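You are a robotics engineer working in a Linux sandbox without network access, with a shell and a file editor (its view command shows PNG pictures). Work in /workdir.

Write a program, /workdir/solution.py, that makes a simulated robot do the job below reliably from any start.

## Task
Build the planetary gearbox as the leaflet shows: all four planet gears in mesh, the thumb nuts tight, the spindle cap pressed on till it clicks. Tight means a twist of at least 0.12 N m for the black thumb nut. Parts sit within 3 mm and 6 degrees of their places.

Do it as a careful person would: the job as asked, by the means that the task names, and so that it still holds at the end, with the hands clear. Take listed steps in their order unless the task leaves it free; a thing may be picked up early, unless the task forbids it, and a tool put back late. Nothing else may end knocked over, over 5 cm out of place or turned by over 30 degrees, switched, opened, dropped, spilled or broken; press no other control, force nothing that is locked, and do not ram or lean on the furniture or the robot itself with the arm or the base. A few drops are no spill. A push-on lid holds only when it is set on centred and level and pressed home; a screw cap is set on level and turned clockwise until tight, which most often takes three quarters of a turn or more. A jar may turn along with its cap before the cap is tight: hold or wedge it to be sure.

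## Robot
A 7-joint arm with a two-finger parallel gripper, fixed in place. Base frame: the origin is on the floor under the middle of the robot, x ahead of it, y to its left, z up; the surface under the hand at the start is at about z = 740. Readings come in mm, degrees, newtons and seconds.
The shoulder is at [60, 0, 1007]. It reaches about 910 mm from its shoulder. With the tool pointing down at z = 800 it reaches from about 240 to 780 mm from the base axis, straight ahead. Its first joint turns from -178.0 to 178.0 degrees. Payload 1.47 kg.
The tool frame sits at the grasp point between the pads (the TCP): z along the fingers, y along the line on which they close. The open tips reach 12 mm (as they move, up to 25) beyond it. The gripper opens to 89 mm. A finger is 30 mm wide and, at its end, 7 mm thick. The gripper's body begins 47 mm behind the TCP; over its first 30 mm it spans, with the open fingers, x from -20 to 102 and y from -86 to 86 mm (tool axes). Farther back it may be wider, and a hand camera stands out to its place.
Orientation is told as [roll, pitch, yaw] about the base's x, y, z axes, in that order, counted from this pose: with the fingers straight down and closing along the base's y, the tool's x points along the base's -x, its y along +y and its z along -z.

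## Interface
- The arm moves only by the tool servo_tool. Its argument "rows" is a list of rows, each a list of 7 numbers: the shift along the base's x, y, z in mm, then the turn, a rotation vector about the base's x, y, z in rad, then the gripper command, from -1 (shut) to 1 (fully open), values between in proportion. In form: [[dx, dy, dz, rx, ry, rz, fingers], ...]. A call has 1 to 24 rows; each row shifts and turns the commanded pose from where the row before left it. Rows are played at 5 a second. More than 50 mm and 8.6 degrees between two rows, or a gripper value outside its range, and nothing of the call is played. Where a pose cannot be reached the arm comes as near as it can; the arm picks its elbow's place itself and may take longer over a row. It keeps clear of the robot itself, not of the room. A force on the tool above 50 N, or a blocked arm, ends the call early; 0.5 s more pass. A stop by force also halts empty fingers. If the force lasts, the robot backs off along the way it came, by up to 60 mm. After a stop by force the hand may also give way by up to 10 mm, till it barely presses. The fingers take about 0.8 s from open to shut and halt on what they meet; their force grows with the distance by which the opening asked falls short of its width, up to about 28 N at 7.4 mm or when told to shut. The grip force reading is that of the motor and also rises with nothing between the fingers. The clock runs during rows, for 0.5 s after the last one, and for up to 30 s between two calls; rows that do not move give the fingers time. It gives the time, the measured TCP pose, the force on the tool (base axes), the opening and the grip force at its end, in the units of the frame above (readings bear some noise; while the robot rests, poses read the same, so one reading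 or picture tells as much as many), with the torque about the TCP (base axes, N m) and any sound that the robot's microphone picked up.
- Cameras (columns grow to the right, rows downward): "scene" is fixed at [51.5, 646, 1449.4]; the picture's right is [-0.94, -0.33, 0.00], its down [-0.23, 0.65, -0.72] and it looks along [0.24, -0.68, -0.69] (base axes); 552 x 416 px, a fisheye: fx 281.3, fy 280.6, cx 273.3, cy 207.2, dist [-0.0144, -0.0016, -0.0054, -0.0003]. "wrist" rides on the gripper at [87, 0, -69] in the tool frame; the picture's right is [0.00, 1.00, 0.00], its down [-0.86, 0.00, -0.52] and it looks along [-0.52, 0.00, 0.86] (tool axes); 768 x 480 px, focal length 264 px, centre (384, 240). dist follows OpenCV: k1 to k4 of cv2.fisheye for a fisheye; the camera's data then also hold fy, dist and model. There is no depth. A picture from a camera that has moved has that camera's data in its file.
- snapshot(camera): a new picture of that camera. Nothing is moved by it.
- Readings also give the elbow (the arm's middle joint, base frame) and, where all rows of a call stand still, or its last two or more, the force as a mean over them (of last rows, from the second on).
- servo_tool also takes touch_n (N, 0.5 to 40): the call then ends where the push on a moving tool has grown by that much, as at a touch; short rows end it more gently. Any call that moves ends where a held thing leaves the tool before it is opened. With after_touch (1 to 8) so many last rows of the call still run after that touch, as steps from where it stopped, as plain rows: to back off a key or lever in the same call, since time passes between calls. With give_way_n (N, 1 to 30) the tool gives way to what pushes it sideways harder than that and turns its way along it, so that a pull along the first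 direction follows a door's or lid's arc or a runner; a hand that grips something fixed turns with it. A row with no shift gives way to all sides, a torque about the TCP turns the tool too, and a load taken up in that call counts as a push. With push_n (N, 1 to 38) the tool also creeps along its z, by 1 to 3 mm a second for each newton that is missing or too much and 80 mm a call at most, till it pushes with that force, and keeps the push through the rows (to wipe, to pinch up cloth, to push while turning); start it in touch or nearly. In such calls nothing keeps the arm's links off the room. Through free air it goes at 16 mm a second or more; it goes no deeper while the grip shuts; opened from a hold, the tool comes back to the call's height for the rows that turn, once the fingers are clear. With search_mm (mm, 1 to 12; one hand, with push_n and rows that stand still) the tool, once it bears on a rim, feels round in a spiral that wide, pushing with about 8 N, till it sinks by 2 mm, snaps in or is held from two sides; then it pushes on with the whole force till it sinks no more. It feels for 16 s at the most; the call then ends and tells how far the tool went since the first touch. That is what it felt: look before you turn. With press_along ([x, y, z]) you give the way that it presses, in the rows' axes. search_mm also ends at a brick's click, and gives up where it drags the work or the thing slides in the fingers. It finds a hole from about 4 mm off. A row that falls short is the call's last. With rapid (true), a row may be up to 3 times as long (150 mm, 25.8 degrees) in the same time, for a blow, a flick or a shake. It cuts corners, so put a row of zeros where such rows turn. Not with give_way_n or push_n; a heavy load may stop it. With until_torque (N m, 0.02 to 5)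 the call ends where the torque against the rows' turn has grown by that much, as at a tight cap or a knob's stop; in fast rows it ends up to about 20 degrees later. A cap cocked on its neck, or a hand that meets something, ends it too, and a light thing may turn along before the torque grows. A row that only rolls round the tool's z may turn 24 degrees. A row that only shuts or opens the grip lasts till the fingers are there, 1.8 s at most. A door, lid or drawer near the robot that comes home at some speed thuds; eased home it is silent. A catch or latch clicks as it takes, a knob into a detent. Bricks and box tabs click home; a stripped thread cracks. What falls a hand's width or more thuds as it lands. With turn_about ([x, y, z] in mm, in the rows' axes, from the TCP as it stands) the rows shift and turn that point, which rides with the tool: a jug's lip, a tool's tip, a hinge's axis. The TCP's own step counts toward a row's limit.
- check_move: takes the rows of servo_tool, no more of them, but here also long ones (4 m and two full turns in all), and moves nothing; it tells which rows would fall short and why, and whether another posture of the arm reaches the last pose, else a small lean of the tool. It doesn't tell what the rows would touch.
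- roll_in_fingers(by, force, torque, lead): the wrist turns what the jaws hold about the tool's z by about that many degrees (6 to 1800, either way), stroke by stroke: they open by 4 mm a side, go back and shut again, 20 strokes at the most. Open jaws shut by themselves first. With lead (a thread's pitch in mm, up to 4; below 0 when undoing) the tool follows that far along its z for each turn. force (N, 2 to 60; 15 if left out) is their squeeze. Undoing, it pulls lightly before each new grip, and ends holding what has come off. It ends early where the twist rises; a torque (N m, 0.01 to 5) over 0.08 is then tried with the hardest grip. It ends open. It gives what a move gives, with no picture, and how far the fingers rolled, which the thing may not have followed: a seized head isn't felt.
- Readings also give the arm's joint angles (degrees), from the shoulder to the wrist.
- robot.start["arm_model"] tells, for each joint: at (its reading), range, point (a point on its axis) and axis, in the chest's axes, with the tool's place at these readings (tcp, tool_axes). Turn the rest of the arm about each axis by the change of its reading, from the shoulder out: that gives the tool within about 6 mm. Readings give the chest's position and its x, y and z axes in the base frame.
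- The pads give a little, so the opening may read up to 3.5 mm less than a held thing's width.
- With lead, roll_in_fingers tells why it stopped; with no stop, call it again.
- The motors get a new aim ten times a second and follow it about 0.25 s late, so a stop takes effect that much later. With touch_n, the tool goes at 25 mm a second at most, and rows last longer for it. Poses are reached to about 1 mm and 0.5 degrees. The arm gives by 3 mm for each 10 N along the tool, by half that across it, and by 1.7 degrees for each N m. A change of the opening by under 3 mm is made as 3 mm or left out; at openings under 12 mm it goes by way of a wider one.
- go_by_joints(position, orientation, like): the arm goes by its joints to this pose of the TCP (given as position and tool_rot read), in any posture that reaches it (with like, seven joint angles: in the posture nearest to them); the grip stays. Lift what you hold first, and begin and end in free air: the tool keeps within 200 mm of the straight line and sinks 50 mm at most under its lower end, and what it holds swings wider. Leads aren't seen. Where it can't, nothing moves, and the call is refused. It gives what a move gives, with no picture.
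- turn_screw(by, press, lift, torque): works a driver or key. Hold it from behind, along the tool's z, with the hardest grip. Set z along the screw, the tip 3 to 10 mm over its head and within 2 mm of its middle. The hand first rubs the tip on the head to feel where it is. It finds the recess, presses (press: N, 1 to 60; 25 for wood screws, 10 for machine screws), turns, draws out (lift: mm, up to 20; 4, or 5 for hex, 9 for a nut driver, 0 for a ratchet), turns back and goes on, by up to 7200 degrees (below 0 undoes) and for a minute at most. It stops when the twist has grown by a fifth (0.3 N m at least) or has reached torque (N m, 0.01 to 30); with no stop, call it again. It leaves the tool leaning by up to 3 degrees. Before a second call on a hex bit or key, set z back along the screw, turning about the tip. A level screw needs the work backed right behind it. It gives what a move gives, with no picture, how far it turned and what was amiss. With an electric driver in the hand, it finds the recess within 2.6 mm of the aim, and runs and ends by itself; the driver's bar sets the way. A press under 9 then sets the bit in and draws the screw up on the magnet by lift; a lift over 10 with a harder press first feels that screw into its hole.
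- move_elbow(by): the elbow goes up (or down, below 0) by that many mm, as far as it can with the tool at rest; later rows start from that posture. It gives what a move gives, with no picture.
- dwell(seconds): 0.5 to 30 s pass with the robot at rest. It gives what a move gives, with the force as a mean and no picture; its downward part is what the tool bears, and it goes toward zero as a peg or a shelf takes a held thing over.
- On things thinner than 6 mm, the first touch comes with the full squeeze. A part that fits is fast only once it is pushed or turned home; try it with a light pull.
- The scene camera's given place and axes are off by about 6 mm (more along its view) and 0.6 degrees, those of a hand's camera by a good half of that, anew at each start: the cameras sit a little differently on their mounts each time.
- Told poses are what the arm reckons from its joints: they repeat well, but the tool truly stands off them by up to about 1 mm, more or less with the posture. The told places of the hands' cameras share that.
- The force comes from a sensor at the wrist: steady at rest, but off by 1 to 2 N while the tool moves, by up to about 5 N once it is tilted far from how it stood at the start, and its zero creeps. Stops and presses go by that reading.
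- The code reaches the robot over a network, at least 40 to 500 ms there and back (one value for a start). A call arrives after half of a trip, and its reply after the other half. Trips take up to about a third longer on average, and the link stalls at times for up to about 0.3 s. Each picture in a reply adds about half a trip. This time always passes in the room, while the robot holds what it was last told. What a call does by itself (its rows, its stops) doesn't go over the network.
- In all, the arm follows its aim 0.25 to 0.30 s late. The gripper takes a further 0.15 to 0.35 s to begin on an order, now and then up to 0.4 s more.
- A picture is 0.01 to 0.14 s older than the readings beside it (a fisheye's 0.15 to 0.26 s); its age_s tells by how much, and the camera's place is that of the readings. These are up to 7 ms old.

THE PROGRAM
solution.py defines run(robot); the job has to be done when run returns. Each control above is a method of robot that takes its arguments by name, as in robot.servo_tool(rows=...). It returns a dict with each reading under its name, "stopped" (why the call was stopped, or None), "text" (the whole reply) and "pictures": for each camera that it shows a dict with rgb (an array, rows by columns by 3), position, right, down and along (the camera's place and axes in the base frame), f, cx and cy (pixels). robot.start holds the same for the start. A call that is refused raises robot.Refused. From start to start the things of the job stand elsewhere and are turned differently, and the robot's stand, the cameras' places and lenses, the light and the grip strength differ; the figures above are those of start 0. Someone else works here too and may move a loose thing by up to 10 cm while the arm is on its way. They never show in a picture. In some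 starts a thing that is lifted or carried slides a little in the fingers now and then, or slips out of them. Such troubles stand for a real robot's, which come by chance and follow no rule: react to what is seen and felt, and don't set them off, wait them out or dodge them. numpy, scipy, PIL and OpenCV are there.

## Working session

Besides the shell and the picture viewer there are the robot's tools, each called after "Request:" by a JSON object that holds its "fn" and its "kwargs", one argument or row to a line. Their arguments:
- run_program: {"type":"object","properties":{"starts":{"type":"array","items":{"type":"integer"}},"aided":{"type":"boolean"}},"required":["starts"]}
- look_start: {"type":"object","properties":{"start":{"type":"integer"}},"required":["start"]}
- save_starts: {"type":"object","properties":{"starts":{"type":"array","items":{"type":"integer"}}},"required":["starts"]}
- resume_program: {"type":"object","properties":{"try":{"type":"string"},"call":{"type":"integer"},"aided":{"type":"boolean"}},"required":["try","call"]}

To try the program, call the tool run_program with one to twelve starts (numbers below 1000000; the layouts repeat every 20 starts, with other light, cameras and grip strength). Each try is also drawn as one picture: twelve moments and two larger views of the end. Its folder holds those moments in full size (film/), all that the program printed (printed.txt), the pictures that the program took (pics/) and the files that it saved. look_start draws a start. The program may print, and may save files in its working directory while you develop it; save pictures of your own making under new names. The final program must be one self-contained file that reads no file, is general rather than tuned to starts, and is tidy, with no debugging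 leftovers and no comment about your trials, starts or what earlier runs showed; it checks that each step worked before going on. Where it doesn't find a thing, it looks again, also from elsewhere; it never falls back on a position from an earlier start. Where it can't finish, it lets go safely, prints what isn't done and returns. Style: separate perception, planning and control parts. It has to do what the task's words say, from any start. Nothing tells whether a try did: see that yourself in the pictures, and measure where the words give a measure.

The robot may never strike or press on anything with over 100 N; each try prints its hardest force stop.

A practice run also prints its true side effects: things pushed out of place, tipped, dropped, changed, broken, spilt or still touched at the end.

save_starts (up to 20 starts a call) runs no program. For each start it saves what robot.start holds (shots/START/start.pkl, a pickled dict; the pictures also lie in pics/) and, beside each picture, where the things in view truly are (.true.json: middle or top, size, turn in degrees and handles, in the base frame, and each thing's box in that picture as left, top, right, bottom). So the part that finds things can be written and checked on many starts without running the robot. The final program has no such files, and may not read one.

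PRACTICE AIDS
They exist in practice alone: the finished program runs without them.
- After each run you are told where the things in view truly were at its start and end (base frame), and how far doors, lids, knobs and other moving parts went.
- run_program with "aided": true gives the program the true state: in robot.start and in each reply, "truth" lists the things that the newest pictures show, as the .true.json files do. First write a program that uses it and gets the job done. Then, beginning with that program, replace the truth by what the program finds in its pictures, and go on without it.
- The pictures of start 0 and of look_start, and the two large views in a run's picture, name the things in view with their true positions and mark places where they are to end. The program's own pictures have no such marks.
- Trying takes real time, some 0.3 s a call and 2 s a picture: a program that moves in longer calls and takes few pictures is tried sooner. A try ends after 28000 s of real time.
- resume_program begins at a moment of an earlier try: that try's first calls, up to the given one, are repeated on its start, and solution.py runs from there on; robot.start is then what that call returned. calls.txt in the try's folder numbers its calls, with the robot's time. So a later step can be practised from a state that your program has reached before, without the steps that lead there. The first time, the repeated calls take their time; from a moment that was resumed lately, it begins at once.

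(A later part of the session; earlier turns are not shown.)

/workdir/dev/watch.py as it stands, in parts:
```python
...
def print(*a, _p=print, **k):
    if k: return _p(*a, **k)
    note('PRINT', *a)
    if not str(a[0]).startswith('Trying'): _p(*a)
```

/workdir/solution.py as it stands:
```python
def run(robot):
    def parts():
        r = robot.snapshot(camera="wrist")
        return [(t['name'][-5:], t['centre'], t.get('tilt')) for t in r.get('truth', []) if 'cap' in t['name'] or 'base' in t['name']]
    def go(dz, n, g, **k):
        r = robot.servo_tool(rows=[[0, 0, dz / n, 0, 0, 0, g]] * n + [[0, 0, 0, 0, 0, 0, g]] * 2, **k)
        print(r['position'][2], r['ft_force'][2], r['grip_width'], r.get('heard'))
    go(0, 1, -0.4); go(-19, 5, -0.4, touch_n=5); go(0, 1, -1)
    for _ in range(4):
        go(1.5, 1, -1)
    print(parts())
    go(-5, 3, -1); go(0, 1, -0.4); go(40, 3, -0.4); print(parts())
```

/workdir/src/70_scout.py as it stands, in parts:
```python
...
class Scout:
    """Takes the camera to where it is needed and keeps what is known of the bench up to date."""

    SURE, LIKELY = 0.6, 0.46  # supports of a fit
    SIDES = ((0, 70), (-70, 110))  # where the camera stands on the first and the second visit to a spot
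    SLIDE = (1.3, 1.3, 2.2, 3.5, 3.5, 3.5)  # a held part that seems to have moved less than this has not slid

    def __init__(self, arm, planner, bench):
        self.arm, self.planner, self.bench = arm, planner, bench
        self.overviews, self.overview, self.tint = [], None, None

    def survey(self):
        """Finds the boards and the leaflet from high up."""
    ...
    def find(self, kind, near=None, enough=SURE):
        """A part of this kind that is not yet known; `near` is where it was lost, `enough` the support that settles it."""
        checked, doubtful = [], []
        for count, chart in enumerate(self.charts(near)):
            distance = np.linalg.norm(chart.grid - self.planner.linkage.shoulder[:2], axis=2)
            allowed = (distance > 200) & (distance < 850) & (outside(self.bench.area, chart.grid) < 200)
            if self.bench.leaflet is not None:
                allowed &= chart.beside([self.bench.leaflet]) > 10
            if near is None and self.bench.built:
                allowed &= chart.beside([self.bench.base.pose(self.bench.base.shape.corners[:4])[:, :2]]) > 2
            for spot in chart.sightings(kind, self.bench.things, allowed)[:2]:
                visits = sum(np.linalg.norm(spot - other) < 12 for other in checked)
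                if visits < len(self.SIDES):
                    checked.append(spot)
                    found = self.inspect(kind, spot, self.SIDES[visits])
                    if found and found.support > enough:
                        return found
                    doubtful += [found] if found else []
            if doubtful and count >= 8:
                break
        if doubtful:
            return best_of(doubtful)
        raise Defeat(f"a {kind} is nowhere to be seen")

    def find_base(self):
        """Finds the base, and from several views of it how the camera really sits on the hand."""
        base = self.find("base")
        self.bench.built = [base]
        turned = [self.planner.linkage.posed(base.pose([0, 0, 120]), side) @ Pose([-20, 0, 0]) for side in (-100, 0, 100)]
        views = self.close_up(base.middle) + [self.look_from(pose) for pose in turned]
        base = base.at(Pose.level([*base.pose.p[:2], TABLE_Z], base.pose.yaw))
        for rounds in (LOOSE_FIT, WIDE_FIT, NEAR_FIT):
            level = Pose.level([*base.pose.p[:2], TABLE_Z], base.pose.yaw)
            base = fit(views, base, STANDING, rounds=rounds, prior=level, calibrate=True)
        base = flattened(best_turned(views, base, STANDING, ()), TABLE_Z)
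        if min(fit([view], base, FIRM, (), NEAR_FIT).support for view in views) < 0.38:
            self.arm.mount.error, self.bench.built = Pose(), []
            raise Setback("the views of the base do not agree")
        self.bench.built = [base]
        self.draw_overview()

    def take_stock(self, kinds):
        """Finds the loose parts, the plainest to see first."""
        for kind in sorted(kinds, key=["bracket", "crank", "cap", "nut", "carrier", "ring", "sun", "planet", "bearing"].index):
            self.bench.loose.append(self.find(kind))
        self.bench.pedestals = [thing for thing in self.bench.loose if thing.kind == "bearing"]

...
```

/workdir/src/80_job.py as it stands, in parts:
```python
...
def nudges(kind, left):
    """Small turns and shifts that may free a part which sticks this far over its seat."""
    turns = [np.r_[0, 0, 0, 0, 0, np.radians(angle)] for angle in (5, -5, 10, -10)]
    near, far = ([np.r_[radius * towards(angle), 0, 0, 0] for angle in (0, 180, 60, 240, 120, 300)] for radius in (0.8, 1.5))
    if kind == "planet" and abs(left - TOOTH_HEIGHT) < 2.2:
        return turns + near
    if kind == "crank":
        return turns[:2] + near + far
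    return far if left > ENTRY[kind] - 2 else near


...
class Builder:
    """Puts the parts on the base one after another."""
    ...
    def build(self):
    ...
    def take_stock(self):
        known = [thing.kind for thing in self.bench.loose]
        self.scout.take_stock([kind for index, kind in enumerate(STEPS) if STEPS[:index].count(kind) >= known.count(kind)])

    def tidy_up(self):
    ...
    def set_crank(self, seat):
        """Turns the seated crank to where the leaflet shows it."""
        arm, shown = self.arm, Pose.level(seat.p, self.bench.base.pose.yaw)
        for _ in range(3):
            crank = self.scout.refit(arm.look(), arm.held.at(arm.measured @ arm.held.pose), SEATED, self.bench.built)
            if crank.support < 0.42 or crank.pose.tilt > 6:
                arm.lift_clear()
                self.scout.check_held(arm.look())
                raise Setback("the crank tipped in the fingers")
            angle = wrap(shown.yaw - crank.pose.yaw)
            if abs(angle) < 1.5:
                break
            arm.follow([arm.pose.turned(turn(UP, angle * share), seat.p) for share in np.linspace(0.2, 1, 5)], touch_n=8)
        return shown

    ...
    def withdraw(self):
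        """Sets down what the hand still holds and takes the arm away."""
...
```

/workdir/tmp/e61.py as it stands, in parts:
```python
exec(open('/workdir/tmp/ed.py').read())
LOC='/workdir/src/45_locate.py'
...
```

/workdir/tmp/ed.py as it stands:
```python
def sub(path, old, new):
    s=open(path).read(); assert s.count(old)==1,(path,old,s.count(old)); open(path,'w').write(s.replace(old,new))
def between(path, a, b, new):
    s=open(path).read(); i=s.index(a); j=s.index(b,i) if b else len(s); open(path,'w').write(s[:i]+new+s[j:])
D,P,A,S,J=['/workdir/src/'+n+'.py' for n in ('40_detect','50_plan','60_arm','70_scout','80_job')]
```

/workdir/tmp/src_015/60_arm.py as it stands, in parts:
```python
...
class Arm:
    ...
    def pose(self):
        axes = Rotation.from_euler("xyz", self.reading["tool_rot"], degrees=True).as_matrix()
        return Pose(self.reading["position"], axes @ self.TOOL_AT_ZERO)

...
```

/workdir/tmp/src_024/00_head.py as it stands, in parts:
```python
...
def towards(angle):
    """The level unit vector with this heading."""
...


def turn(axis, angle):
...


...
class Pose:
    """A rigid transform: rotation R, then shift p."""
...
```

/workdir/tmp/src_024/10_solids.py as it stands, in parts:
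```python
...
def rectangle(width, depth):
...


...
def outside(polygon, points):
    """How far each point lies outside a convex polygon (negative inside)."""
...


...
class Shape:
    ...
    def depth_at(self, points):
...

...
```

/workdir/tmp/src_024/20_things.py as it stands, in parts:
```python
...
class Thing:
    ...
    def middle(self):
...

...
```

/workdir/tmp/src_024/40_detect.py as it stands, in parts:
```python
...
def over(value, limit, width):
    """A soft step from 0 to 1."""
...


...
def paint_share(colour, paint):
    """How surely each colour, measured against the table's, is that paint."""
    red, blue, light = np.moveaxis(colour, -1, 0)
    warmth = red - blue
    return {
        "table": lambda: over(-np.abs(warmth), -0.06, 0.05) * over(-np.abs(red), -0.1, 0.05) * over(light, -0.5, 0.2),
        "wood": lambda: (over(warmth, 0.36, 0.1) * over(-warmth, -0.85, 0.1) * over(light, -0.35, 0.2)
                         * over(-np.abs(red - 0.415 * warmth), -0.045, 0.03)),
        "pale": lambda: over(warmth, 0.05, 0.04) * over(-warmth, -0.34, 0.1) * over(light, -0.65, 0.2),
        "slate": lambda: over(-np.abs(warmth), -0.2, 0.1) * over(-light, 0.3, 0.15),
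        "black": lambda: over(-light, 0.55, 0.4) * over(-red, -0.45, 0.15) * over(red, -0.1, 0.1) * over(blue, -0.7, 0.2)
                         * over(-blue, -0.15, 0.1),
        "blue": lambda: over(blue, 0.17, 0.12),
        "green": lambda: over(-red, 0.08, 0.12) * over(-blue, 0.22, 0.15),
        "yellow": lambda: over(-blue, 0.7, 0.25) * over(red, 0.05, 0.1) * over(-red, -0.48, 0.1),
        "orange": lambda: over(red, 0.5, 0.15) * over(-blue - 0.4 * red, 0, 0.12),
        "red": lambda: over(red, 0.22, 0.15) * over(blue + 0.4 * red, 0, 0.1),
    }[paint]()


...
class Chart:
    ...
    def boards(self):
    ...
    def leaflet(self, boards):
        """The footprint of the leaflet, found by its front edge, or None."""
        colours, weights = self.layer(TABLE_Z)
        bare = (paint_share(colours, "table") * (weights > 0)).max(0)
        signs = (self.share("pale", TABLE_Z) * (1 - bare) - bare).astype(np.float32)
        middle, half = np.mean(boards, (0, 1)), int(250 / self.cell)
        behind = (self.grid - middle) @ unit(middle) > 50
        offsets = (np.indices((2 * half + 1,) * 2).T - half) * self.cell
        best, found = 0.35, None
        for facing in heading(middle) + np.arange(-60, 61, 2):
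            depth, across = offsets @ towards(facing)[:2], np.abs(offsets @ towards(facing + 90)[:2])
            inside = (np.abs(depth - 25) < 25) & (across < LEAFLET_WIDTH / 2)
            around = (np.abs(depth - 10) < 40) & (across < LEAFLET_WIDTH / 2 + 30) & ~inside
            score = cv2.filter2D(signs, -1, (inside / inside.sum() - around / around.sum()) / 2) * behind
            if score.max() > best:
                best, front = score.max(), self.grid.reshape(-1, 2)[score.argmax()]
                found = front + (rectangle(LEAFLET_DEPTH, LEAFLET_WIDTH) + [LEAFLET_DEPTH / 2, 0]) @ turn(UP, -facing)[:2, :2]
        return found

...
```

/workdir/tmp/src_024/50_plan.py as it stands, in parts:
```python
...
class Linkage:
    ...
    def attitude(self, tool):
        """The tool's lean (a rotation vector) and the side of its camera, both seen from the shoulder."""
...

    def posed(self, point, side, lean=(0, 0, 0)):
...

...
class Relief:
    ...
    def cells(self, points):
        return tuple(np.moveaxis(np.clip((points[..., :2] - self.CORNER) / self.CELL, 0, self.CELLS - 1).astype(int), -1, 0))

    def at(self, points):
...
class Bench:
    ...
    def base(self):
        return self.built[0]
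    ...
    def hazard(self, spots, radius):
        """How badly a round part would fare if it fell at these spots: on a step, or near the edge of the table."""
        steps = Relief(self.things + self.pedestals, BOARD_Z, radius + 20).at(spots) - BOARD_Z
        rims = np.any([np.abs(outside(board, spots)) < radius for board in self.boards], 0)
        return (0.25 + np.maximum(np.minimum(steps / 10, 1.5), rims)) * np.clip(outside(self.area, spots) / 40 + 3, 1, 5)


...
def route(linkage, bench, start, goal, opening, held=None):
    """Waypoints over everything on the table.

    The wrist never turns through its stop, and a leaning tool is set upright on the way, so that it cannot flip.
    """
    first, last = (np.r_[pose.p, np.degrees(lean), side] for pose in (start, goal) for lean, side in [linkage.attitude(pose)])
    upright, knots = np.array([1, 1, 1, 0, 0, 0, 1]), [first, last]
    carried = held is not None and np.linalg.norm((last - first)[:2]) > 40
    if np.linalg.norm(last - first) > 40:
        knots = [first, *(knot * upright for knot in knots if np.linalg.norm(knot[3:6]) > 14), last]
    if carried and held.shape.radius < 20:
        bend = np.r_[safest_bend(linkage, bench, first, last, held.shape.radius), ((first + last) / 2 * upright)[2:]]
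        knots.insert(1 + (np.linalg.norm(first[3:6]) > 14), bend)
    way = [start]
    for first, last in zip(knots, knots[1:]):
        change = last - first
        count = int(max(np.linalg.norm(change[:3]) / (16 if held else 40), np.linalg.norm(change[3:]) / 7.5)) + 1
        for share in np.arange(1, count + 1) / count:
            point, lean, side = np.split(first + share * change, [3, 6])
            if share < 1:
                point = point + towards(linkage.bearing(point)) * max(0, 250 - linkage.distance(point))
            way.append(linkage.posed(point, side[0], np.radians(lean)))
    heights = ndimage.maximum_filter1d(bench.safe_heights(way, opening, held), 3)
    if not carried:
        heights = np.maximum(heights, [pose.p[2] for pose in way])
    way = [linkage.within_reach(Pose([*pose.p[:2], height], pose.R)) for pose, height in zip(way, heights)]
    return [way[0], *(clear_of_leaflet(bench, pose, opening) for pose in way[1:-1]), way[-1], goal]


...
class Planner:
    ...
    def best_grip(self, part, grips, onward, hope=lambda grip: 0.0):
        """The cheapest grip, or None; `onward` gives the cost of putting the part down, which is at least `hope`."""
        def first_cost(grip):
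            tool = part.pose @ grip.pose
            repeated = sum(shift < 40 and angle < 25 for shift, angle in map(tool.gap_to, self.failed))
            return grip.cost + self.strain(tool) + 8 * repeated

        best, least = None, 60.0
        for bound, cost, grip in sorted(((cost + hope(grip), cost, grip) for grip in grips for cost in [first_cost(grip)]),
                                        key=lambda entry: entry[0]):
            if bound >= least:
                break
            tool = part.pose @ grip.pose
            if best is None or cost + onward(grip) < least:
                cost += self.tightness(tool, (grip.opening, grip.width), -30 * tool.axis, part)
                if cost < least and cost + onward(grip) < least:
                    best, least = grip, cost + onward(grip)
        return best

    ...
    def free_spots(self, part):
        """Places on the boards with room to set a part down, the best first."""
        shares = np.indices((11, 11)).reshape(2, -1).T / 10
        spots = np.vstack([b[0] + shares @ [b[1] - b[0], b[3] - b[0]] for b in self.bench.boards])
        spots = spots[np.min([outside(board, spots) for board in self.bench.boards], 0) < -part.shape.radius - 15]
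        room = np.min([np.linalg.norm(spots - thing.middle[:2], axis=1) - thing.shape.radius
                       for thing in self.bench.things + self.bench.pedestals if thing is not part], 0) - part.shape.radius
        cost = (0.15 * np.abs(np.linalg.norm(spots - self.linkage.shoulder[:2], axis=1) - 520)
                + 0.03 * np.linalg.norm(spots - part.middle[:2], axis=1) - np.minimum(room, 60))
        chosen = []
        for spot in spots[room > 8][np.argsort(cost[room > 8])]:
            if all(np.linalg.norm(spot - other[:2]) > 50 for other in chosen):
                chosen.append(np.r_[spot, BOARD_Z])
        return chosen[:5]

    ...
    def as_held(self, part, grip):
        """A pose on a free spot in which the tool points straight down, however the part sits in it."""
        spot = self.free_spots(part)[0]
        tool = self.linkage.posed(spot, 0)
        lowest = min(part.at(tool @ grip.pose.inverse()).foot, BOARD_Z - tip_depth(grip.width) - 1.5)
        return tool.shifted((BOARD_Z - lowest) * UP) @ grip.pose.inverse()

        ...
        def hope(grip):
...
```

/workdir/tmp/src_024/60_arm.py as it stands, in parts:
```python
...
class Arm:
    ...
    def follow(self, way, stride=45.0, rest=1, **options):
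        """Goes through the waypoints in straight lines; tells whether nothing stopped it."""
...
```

```bash
cd /workdir; python build.py; for r in runs/024_start* runs/025_start*; do echo -n "${r: -3}:"; grep "== run_down" $r/log.txt | awk '{printf " %s",$6}'; echo -n "  "; done; echo; awk 'length>120{print FILENAME":"FNR": "length}' src/*.py; cat src/10_solids.py; cat build.py
```

```text
2163 lines
120: 0.18 0.21 0.19  121: 0.17 0.20 0.17  122: 0.17 0.19 0.18  123: 0.20 0.21 0.20  124: 0.18 0.18 0.18  125: 0.23 0.22 0.20  126: 0.19 0.19 0.16  127: 0.17 0.19 0.17  128: 0.20 0.22 0.18  129:  130: 0.19 0.18 0.22  131:  132: 0.26 0.23 0.23  133: 0.22 0.21 0.22  134: 0.16 0.18 0.18  135: 0.21 0.19 0.18  136: 0.23 0.22 0.21  137: 0.22 0.20 0.21  138: 0.24 0.20 0.21  139: 0.21 0.20 0.22  140: 0.19 0.17 0.20  141: 0.20 0.19 0.18  142: 0.17 0.22 0.19  143: 0.16 0.17 0.16  
src/10_solids.py:130: 122
src/10_solids.py:157: 121
src/40_detect.py:57: 121
src/40_detect.py:158: 126
src/50_plan.py:85: 125
src/50_plan.py:175: 121
src/50_plan.py:202: 126
src/50_plan.py:373: 123
src/50_plan.py:411: 122
src/70_scout.py:83: 123
src/70_scout.py:110: 122
src/70_scout.py:125: 127
src/80_job.py:42: 125
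src/80_job.py:95: 123
src/80_job.py:280: 121

def circle(radius, centre=(0, 0), count=48):
    angles = np.arange(count) * 2 * np.pi / count
    return np.array(centre, float)[:2] + radius * np.c_[np.cos(angles), np.sin(angles)]


def rectangle(width, depth):
    return np.array([[1, -1], [1, 1], [-1, 1], [-1, -1]]) * [width / 2, depth / 2]


def toothed(count, flank, phase=0.0):
    """Outline with `count` teeth; `flank` lists (radius, half width) from root to tip."""
    radii, halves = np.array(flank, float).T
    offsets = np.arcsin(halves / radii)
    angles = np.radians(phase + np.arange(count) * 360 / count)[:, None] + np.r_[-offsets, offsets[::-1]]
    radii = np.r_[radii, radii[::-1]]
    return np.stack([radii * np.cos(angles), radii * np.sin(angles)], -1).reshape(-1, 2)


def outside(polygon, points):
    """How far each point lies outside a convex polygon (negative inside)."""
    normals = unit(np.roll(polygon, -1, 0) - polygon)[:, ::-1] * [1, -1]
    normals *= np.sign(np.sum(normals * (polygon - polygon.mean(0)), 1, keepdims=True))
    return np.max(np.sum((np.asarray(points)[..., None, :2] - polygon) * normals, -1), -1)


def outline_depth(outline, points):
    """How far each 2D point lies inside a polygon (negative outside)."""
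    low = outline.min(0) - 3
    size = np.ceil((outline.max(0) + 3 - low) * 8).astype(int)
    mask = np.zeros(size[::-1], np.uint8)
    cv2.fillPoly(mask, [np.round((outline - low) * 8 * 16).astype(np.int32)], 1, shift=4)
    depth = (cv2.distanceTransform(mask, cv2.DIST_L2, 5) - cv2.distanceTransform(1 - mask, cv2.DIST_L2, 5)) / 8
    cells = (points - low) * 8
    return ndimage.map_coordinates(depth, [cells[:, 1], cells[:, 0]], order=1, mode="nearest") - 0.06


def outline_edges(outline, z, spacing):
    """Evenly spread points and tangents along a closed outline at height z."""
    sides = np.roll(outline, -1, 0) - outline
    ends = np.cumsum(np.linalg.norm(sides, axis=1))
    count = max(12, int(ends[-1] / spacing))
    along = (np.arange(count) + 0.5) * ends[-1] / count
    side = np.searchsorted(ends, along)
    tangents = unit(sides[side])
    points = outline[side] + sides[side] - tangents * (ends[side] - along)[:, None]
    return np.c_[points, np.full(count, z)], np.c_[tangents, np.zeros(count)]


class Prism:
    """A polygon drawn out along z; only a ribbed one shows more than its upper rim clearly."""

    def __init__(self, outline, z0, z1, ribbed=True):
        self.outline, self.z0, self.z1, self.ribbed = np.array(outline, float), z0, z1, ribbed
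        self.corners = np.vstack([np.c_[self.outline, np.full(len(self.outline), z)] for z in (z0, z1)])

    def depth(self, xy, z):
        return np.minimum(outline_depth(self.outline, xy)[:, None], np.minimum(z - self.z0, self.z1 - z))

    def edges(self, spacing):
        found = [outline_edges(self.outline, z, spacing) for z in (self.z0, self.z1)]
        if not self.ribbed:
            return found[1:]
        sides = unit(np.roll(self.outline, -1, 0) - self.outline)
        sharp = self.outline[np.sum(sides * np.roll(sides, 1, 0), 1) < 0.7]
        heights = np.arange(self.z0 + spacing, self.z1 - spacing / 2, 2 * spacing)
        points = np.array([[*corner, z] for corner in sharp for z in heights]).reshape(-1, 3)
        return found + [(points, np.tile(UP, (len(points), 1)))]

    def limbs(self, eye, spacing):
        return []


class Round:
    """A body of revolution; `profile` lists (radius, z) from bottom to top."""

    def __init__(self, profile, centre=(0, 0)):
        self.radii, self.heights = np.array(profile, float).T
        self.centre = np.array(centre, float)[:2]
        self.corners = np.vstack([np.c_[circle(r, self.centre, 24), np.full(24, z)] for r, z in profile])

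    def depth(self, xy, z):
        radial = np.interp(z, self.heights, self.radii) - np.linalg.norm(xy - self.centre, axis=1)[:, None]
        return np.minimum(radial, np.minimum(z - self.heights[0], self.heights[-1] - z))

    def edges(self, spacing):
        return [outline_edges(circle(r, self.centre, 96), z, spacing) for r, z in zip(self.radii, self.heights)]

    def limbs(self, eye, spacing):
        """The lines along which the straight wall turns away from an eye."""
        offset = eye[:2] - self.centre
        found = []
        for r, r1, z0, z1 in zip(self.radii, self.radii[1:], self.heights, self.heights[1:]):
            if r == r1 and np.linalg.norm(offset) > 1.5 * r:
                half = np.degrees(np.arccos(r / np.linalg.norm(offset)))
                points = np.array([[*(self.centre + r * towards(heading(offset) + side)[:2]), z]
                                   for side in (-half, half) for z in np.arange(z0 + spacing / 2, z1, spacing)])
                found.append((points.reshape(-1, 3), np.tile(UP, (len(points), 1))))
        return found


def rod(radius, z0, z1, centre=(0, 0), tip=None):
    """A cylinder; tip = (radius, length) tapers its upper end."""
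    top = [(radius, z1)] if tip is None else [(radius, z1 - tip[1]), (tip[0], z1)]
    return Round([(radius, z0)] + top, centre)


class Shape:
    """Solids less holes, with the edges that a camera can see on them; marks add edges of colour."""

    CELL = 0.5

    def __init__(self, solids, holes=(), spacing=1.0, marks=()):
        self.solids, self.holes, self.spacing, self.marks = list(solids), list(holes), spacing, list(marks)
        self.corners = np.vstack([solid.corners for solid in self.solids])
        self.low, self.high = self.corners.min(0), self.corners.max(0)
        self.height = self.high[2]
        self.radius = np.linalg.norm(self.corners[:, :2], axis=1).max()

    @cached_property
    def depths(self):
        """Depth under the surface on a grid, in tenths of a mm."""
        x, y, z = (np.arange(a - 1, b + 1.4, self.CELL, dtype=np.float32) for a, b in zip(self.low, self.high))
        grid = np.full((len(x), len(y), len(z)), -20, np.int8)
        for sign, pieces in ((1, self.solids), (-1, self.holes)):
            for piece in pieces:
                low, high = piece.corners.min(0) - 1.5, piece.corners.max(0) + 1.5
                box = tuple(slice(*np.searchsorted(v, [a, b])) for v, a, b in zip((x, y, z), low, high))
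                xy = np.stack(np.meshgrid(x[box[0]], y[box[1]], indexing="ij"), -1)
                depth = piece.depth(xy.reshape(-1, 2), z[box[2]] if sign > 0 else piece.corners[:, 2].mean(keepdims=True))
                depth = np.clip(depth * 10, -20, 20).round().astype(np.int8)
                depth = depth.reshape(*xy.shape[:2], -1)
                grid[box] = np.maximum(grid[box], depth) if sign > 0 else np.minimum(grid[box], -depth)
        return grid

    @cached_property
    def skin(self):
        """Points spread over the surface, about 2.5 mm apart."""
        points = np.argwhere((self.depths >= -1) & (self.depths <= 4)) * self.CELL + self.low - 1
        points = points[np.argsort(-np.linalg.norm(points - [0, 0, self.height / 2], axis=1))]
        return points[np.unique((points // 2.5).astype(int) @ [1, 1000, 1000000], return_index=True)[1]]

    def depth_at(self, points):
        cells = (points.reshape(-1, 3) - (self.low - 1)) / self.CELL
        depth = ndimage.map_coordinates(self.depths, cells.T, np.float32, order=1, cval=-20)
        return depth.reshape(points.shape[:-1]) / 10

    @cached_property
    def creases(self):
        """Points and tangents of the sharp edges, without those buried in a solid or in a flat face."""
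        found = [edge for piece in self.solids + self.holes for edge in piece.edges(self.spacing)]
        points, tangents = (np.vstack(column) for column in zip(*found))
        across = unit(np.cross(tangents, UP) + np.cross(tangents, [1e-3, 0, 0]))
        ring = circle(0.9, count=24)
        probes = (points[:, None] + ring[:, :1] * across[:, None] + ring[:, 1:] * np.cross(tangents, across)[:, None])
        filled = (self.depth_at(probes) > -0.02).mean(1)
        keep = (np.abs(self.depth_at(points)) < 0.35) & (filled > 0.04) & (filled < 0.9) & (np.abs(filled - 0.52) > 0.06)
        marked = [edge for mark in self.marks for edge in mark.edges(self.spacing)]
        return tuple(np.vstack(column) for column in zip((points[keep], tangents[keep]), *marked))

    def edges(self, eye):
        limbs = [limb for solid in self.solids for limb in solid.limbs(eye, self.spacing)]
        return (np.vstack(column) for column in zip(self.creases, *limbs))

    def hides(self, points, eye, margin=0.2):
        """Whether the way from each point to the eye leads through this shape."""
        rays = unit(eye - points)
        with np.errstate(divide="ignore", invalid="ignore"):
            bounds = np.stack([(self.low - margin - points) / rays, (self.high + margin - points) / rays])
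        near = np.maximum(np.nanmax(bounds.min(0), 1), 0)
        far = np.nanmin(bounds.max(0), 1)
        hidden = np.zeros(len(points), bool)
        crossing = np.flatnonzero(far > near)
        if len(crossing):
            lengths = (far - near)[crossing]
            steps = near[crossing, None] + lengths[:, None] * np.linspace(0, 1, int(lengths.max() / 0.8) + 2)
            cells = (points[crossing, None] + steps[..., None] * rays[crossing, None] - (self.low - 1)) / self.CELL
            cells = np.clip(cells + 0.5, 0, np.array(self.depths.shape) - 1).astype(np.intp)
            hidden[crossing] = (self.depths[cells[..., 0], cells[..., 1], cells[..., 2]] > 10 * margin).any(1)
        return hidden

"""python build.py [dev files...]  -> solution.py"""
import glob,sys
src=''.join(open(f).read() for f in sorted(glob.glob('/workdir/src/*.py')))
for f in sys.argv[1:]: src+='\n\n'+open(f'/workdir/dev/{f}.py').read()
open('/workdir/solution.py','w').write(src); compile(src,'solution.py','exec'); print(len(src.splitlines()),'lines')
```

```bash
cd /workdir && cat > tmp/e62.py <<'EOF'
exec(open('/workdir/tmp/ed.py').read())
SO='/workdir/src/10_solids.py'
sub(SO,'''                depth = piece.depth(xy.reshape(-1, 2), z[box[2]] if sign > 0 else piece.corners[:, 2].mean(keepdims=True))
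                depth = np.clip(depth * 10, -20, 20).round().astype(np.int8)
''','''                levels = z[box[2]] if sign > 0 else piece.corners[:, 2].mean(keepdims=True)
                depth = np.clip(piece.depth(xy.reshape(-1, 2), levels) * 10, -20, 20).round().astype(np.int8)
''')
sub(SO,'''        keep = (np.abs(self.depth_at(points)) < 0.35) & (filled > 0.04) & (filled < 0.9) & (np.abs(filled - 0.52) > 0.06)
''','''        sharp = (filled > 0.04) & (filled < 0.9) & (np.abs(filled - 0.52) > 0.06)
        keep = sharp & (np.abs(self.depth_at(points)) < 0.35)
''')
sub(SO,'''        probes = (points[:, None] + ring[:, :1] * across[:, None] + ring[:, 1:] * np.cross(tangents, across)[:, None])
''','''        probes = points[:, None] + ring[:, :1] * across[:, None] + ring[:, 1:] * np.cross(tangents, across)[:, None]
''')
sub(D,'''        "black": lambda: over(-light, 0.55, 0.4) * over(-red, -0.45, 0.15) * over(red, -0.1, 0.1) * over(blue, -0.7, 0.2)
                         * over(-blue, -0.15, 0.1),
''','''        "black": lambda: (over(-light, 0.55, 0.4) * over(-red, -0.45, 0.15) * over(red, -0.1, 0.1)
                          * over(blue, -0.7, 0.2) * over(-blue, -0.15, 0.1)),
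''')
sub(D,'''                found = front + (rectangle(LEAFLET_DEPTH, LEAFLET_WIDTH) + [LEAFLET_DEPTH / 2, 0]) @ turn(UP, -facing)[:2, :2]
''','''                found = front + footprint @ turn(UP, -facing)[:2, :2]
''')
sub(D,'''        best, found = 0.35, None
''','''        footprint = rectangle(LEAFLET_DEPTH, LEAFLET_WIDTH) + [LEAFLET_DEPTH / 2, 0]
        best, found = 0.35, None
''')
sub(P,'''        return tuple(np.moveaxis(np.clip((points[..., :2] - self.CORNER) / self.CELL, 0, self.CELLS - 1).astype(int), -1, 0))
''','''        cells = np.clip((points[..., :2] - self.CORNER) / self.CELL, 0, self.CELLS - 1).astype(int)
        return cells[..., 0], cells[..., 1]
''')
sub(P,'''        return (0.25 + np.maximum(np.minimum(steps / 10, 1.5), rims)) * np.clip(outside(self.area, spots) / 40 + 3, 1, 5)
''','''        remoteness = np.clip(outside(self.area, spots) / 40 + 3, 1, 5)
        return (0.25 + np.maximum(np.minimum(steps / 10, 1.5), rims)) * remoteness
''')
sub(P,'''    first, last = (np.r_[pose.p, np.degrees(lean), side] for pose in (start, goal) for lean, side in [linkage.attitude(pose)])
''','''    def knot_at(pose):
        lean, side = linkage.attitude(pose)
        return np.r_[pose.p, np.degrees(lean), side]

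    first, last = knot_at(start), knot_at(goal)
''')
sub(P,'''        best, least = None, 60.0
        for bound, cost, grip in sorted(((cost + hope(grip), cost, grip) for grip in grips for cost in [first_cost(grip)]),
                                        key=lambda entry: entry[0]):
''','''        ranked = [(cost + hope(grip), cost, grip) for grip, cost in zip(grips, map(first_cost, grips))]
        best, least = None, 60.0
        for bound, cost, grip in sorted(ranked, key=lambda entry: entry[0]):
''')
sub(P,'''        room = np.min([np.linalg.norm(spots - thing.middle[:2], axis=1) - thing.shape.radius
                       for thing in self.bench.things + self.bench.pedestals if thing is not part], 0) - part.shape.radius
''','''        room = np.min([np.linalg.norm(spots - thing.middle[:2], axis=1) - thing.shape.radius - part.shape.radius
                       for thing in self.bench.things + self.bench.pedestals if thing is not part], 0)
''')
sub(S,'''        """A part of this kind that is not yet known; `near` is where it was lost, `enough` the support that settles it."""
''','''        """A part of this kind that is not yet known; `near` is where it was lost, `enough` a support to settle for."""
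''')
sub(S,'''        turned = [self.planner.linkage.posed(base.pose([0, 0, 120]), side) @ Pose([-20, 0, 0]) for side in (-100, 0, 100)]
''','''        above = base.pose([0, 0, 120])
        turned = [self.planner.linkage.posed(above, side) @ Pose([-20, 0, 0]) for side in (-100, 0, 100)]
''')
sub(S,'''        """Finds the loose parts, the plainest to see first."""
        for kind in sorted(kinds, key=["bracket", "crank", "cap", "nut", "carrier", "ring", "sun", "planet", "bearing"].index):
''','''        """Finds the loose parts."""
        for kind in sorted(kinds, key=self.PLAINEST_FIRST.index):
''')
sub(S,'''    SIDES = (''','''    PLAINEST_FIRST = ("bracket", "crank", "cap", "nut", "carrier", "ring", "sun", "planet", "bearing")
    SIDES = (''')
sub(J,'''    near, far = ([np.r_[radius * towards(angle), 0, 0, 0] for angle in (0, 180, 60, 240, 120, 300)] for radius in (0.8, 1.5))
''','''    near, far = ([np.r_[radius * towards(angle), 0, 0, 0] for angle in (0, 180, 60, 240, 120, 300)]
                 for radius in (0.8, 1.5))
''')
sub(J,'''        self.scout.take_stock([kind for index, kind in enumerate(STEPS) if STEPS[:index].count(kind) >= known.count(kind)])
''','''        wanted = [kind for index, kind in enumerate(STEPS) if STEPS[:index].count(kind) >= known.count(kind)]
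        self.scout.take_stock(wanted)
''')
sub(J,'''            arm.follow([arm.pose.turned(turn(UP, angle * share), seat.p) for share in np.linspace(0.2, 1, 5)], touch_n=8)
''','''            arc = [arm.pose.turned(turn(UP, angle * share), seat.p) for share in np.linspace(0.2, 1, 5)]
            arm.follow(arc, touch_n=8)
''')
sub(J,'if crank.support < 0.42 or','if crank.support < 0.37 or')
between(J,'def run(robot):',None,'''def run(robot):
    builder = Builder(robot)
    try:
        builder.build()
        print(f"All parts are fitted, but {'; '.join(builder.faults)}." if builder.faults else "The gearbox is built.")
    except Defeat as defeat:
        print(f"Stopped: {defeat}. Not fitted: {', '.join(builder.steps)}.")
    finally:
        builder.withdraw()
''')
sub(P,'''        spot = self.free_spots(part)[0]
''','''        spot = [*self.free_spots(part), np.r_[self.bench.boards[0].mean(0), BOARD_Z]][0]
''')
EOF
python tmp/e62.py && python build.py && awk 'length>120{print FILENAME":"FNR": "length}' solution.py; grep -n -B3 -A1 "^PERIOD\|^def circle" solution.py | cut -c1-100; python - <<'EOF'
import ast,re
src=open('/workdir/solution.py').read(); t=ast.parse(src)
names=[n.name for n in ast.walk(t) if isinstance(n,(ast.FunctionDef,ast.ClassDef))]+[x.id for n in t.body if isinstance(n,ast.Assign) for tg in n.targets for x in ast.walk(tg) if isinstance(x,ast.Name)]
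print([n for n in set(names) if len(re.findall(r'\b'+n+r'\b',src))<2])
print([m.start() for m in re.finditer(r'\n\n\n\n',src)])
EOF
```

```text
2177 lines
112-        return heading((swing(self.axis, UP) @ self.R)[:, 0])
113-
114-
115:def circle(radius, centre=(0, 0), count=48):
116-    angles = np.arange(count) * 2 * np.pi / count
--
335-}
336-
337-
338:PERIOD = {"base": 360, "carrier": 90, "ring": 120, "sun": 60, "planet": 30, "bracket": 120, "cra
339-          "bearing": 0, "nut": 0, "cap": 0}  # the turn after which a part looks the same; 0 if 
['__matmul__', '__call__', 'run']
[]
```

```bash
cd /workdir && timeout 400 python tmp/t8.py 7 15 2>&1 | tail -8 | cut -c1-200; python tmp/t46.py | tail -1; python build.py watch trace
```

```text
7 carrier(t15 gc2.4 ln10 sd74 cl5.4/6.0 2.7s) ring(t6 gc0.6 ln6 sd-48 cl6.0/6.0 0.1s) planet(t0 gc0.0 ln0 sd-1 cl6.0/1.5 2.0s) planet(t0 gc0.2 ln0 sd1 cl6.0/1.5 2.7s) planet(t32 gc0.0 ln32 sd-7 cl6.0/
15 carrier(t0 gc0.0 ln0 sd12 cl3.6/6.0 2.6s) RESTAGE sun(t103 ln18 sd137 cl4.4 -> tip20 drop0.0 ln[-52. -39.   0.] sd-53 q[105.  27.   0. 134. -95.  62. 159.] 0.1+3.2s) planet(t0 gc0.0 ln0 sd11 cl6.0/
('024_start131', np.float64(-5.0), [(-2.2, 0.71), (0.3, 0.71), (0.8, 0.71), (-1.7, 0.71)])
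2262 lines
```

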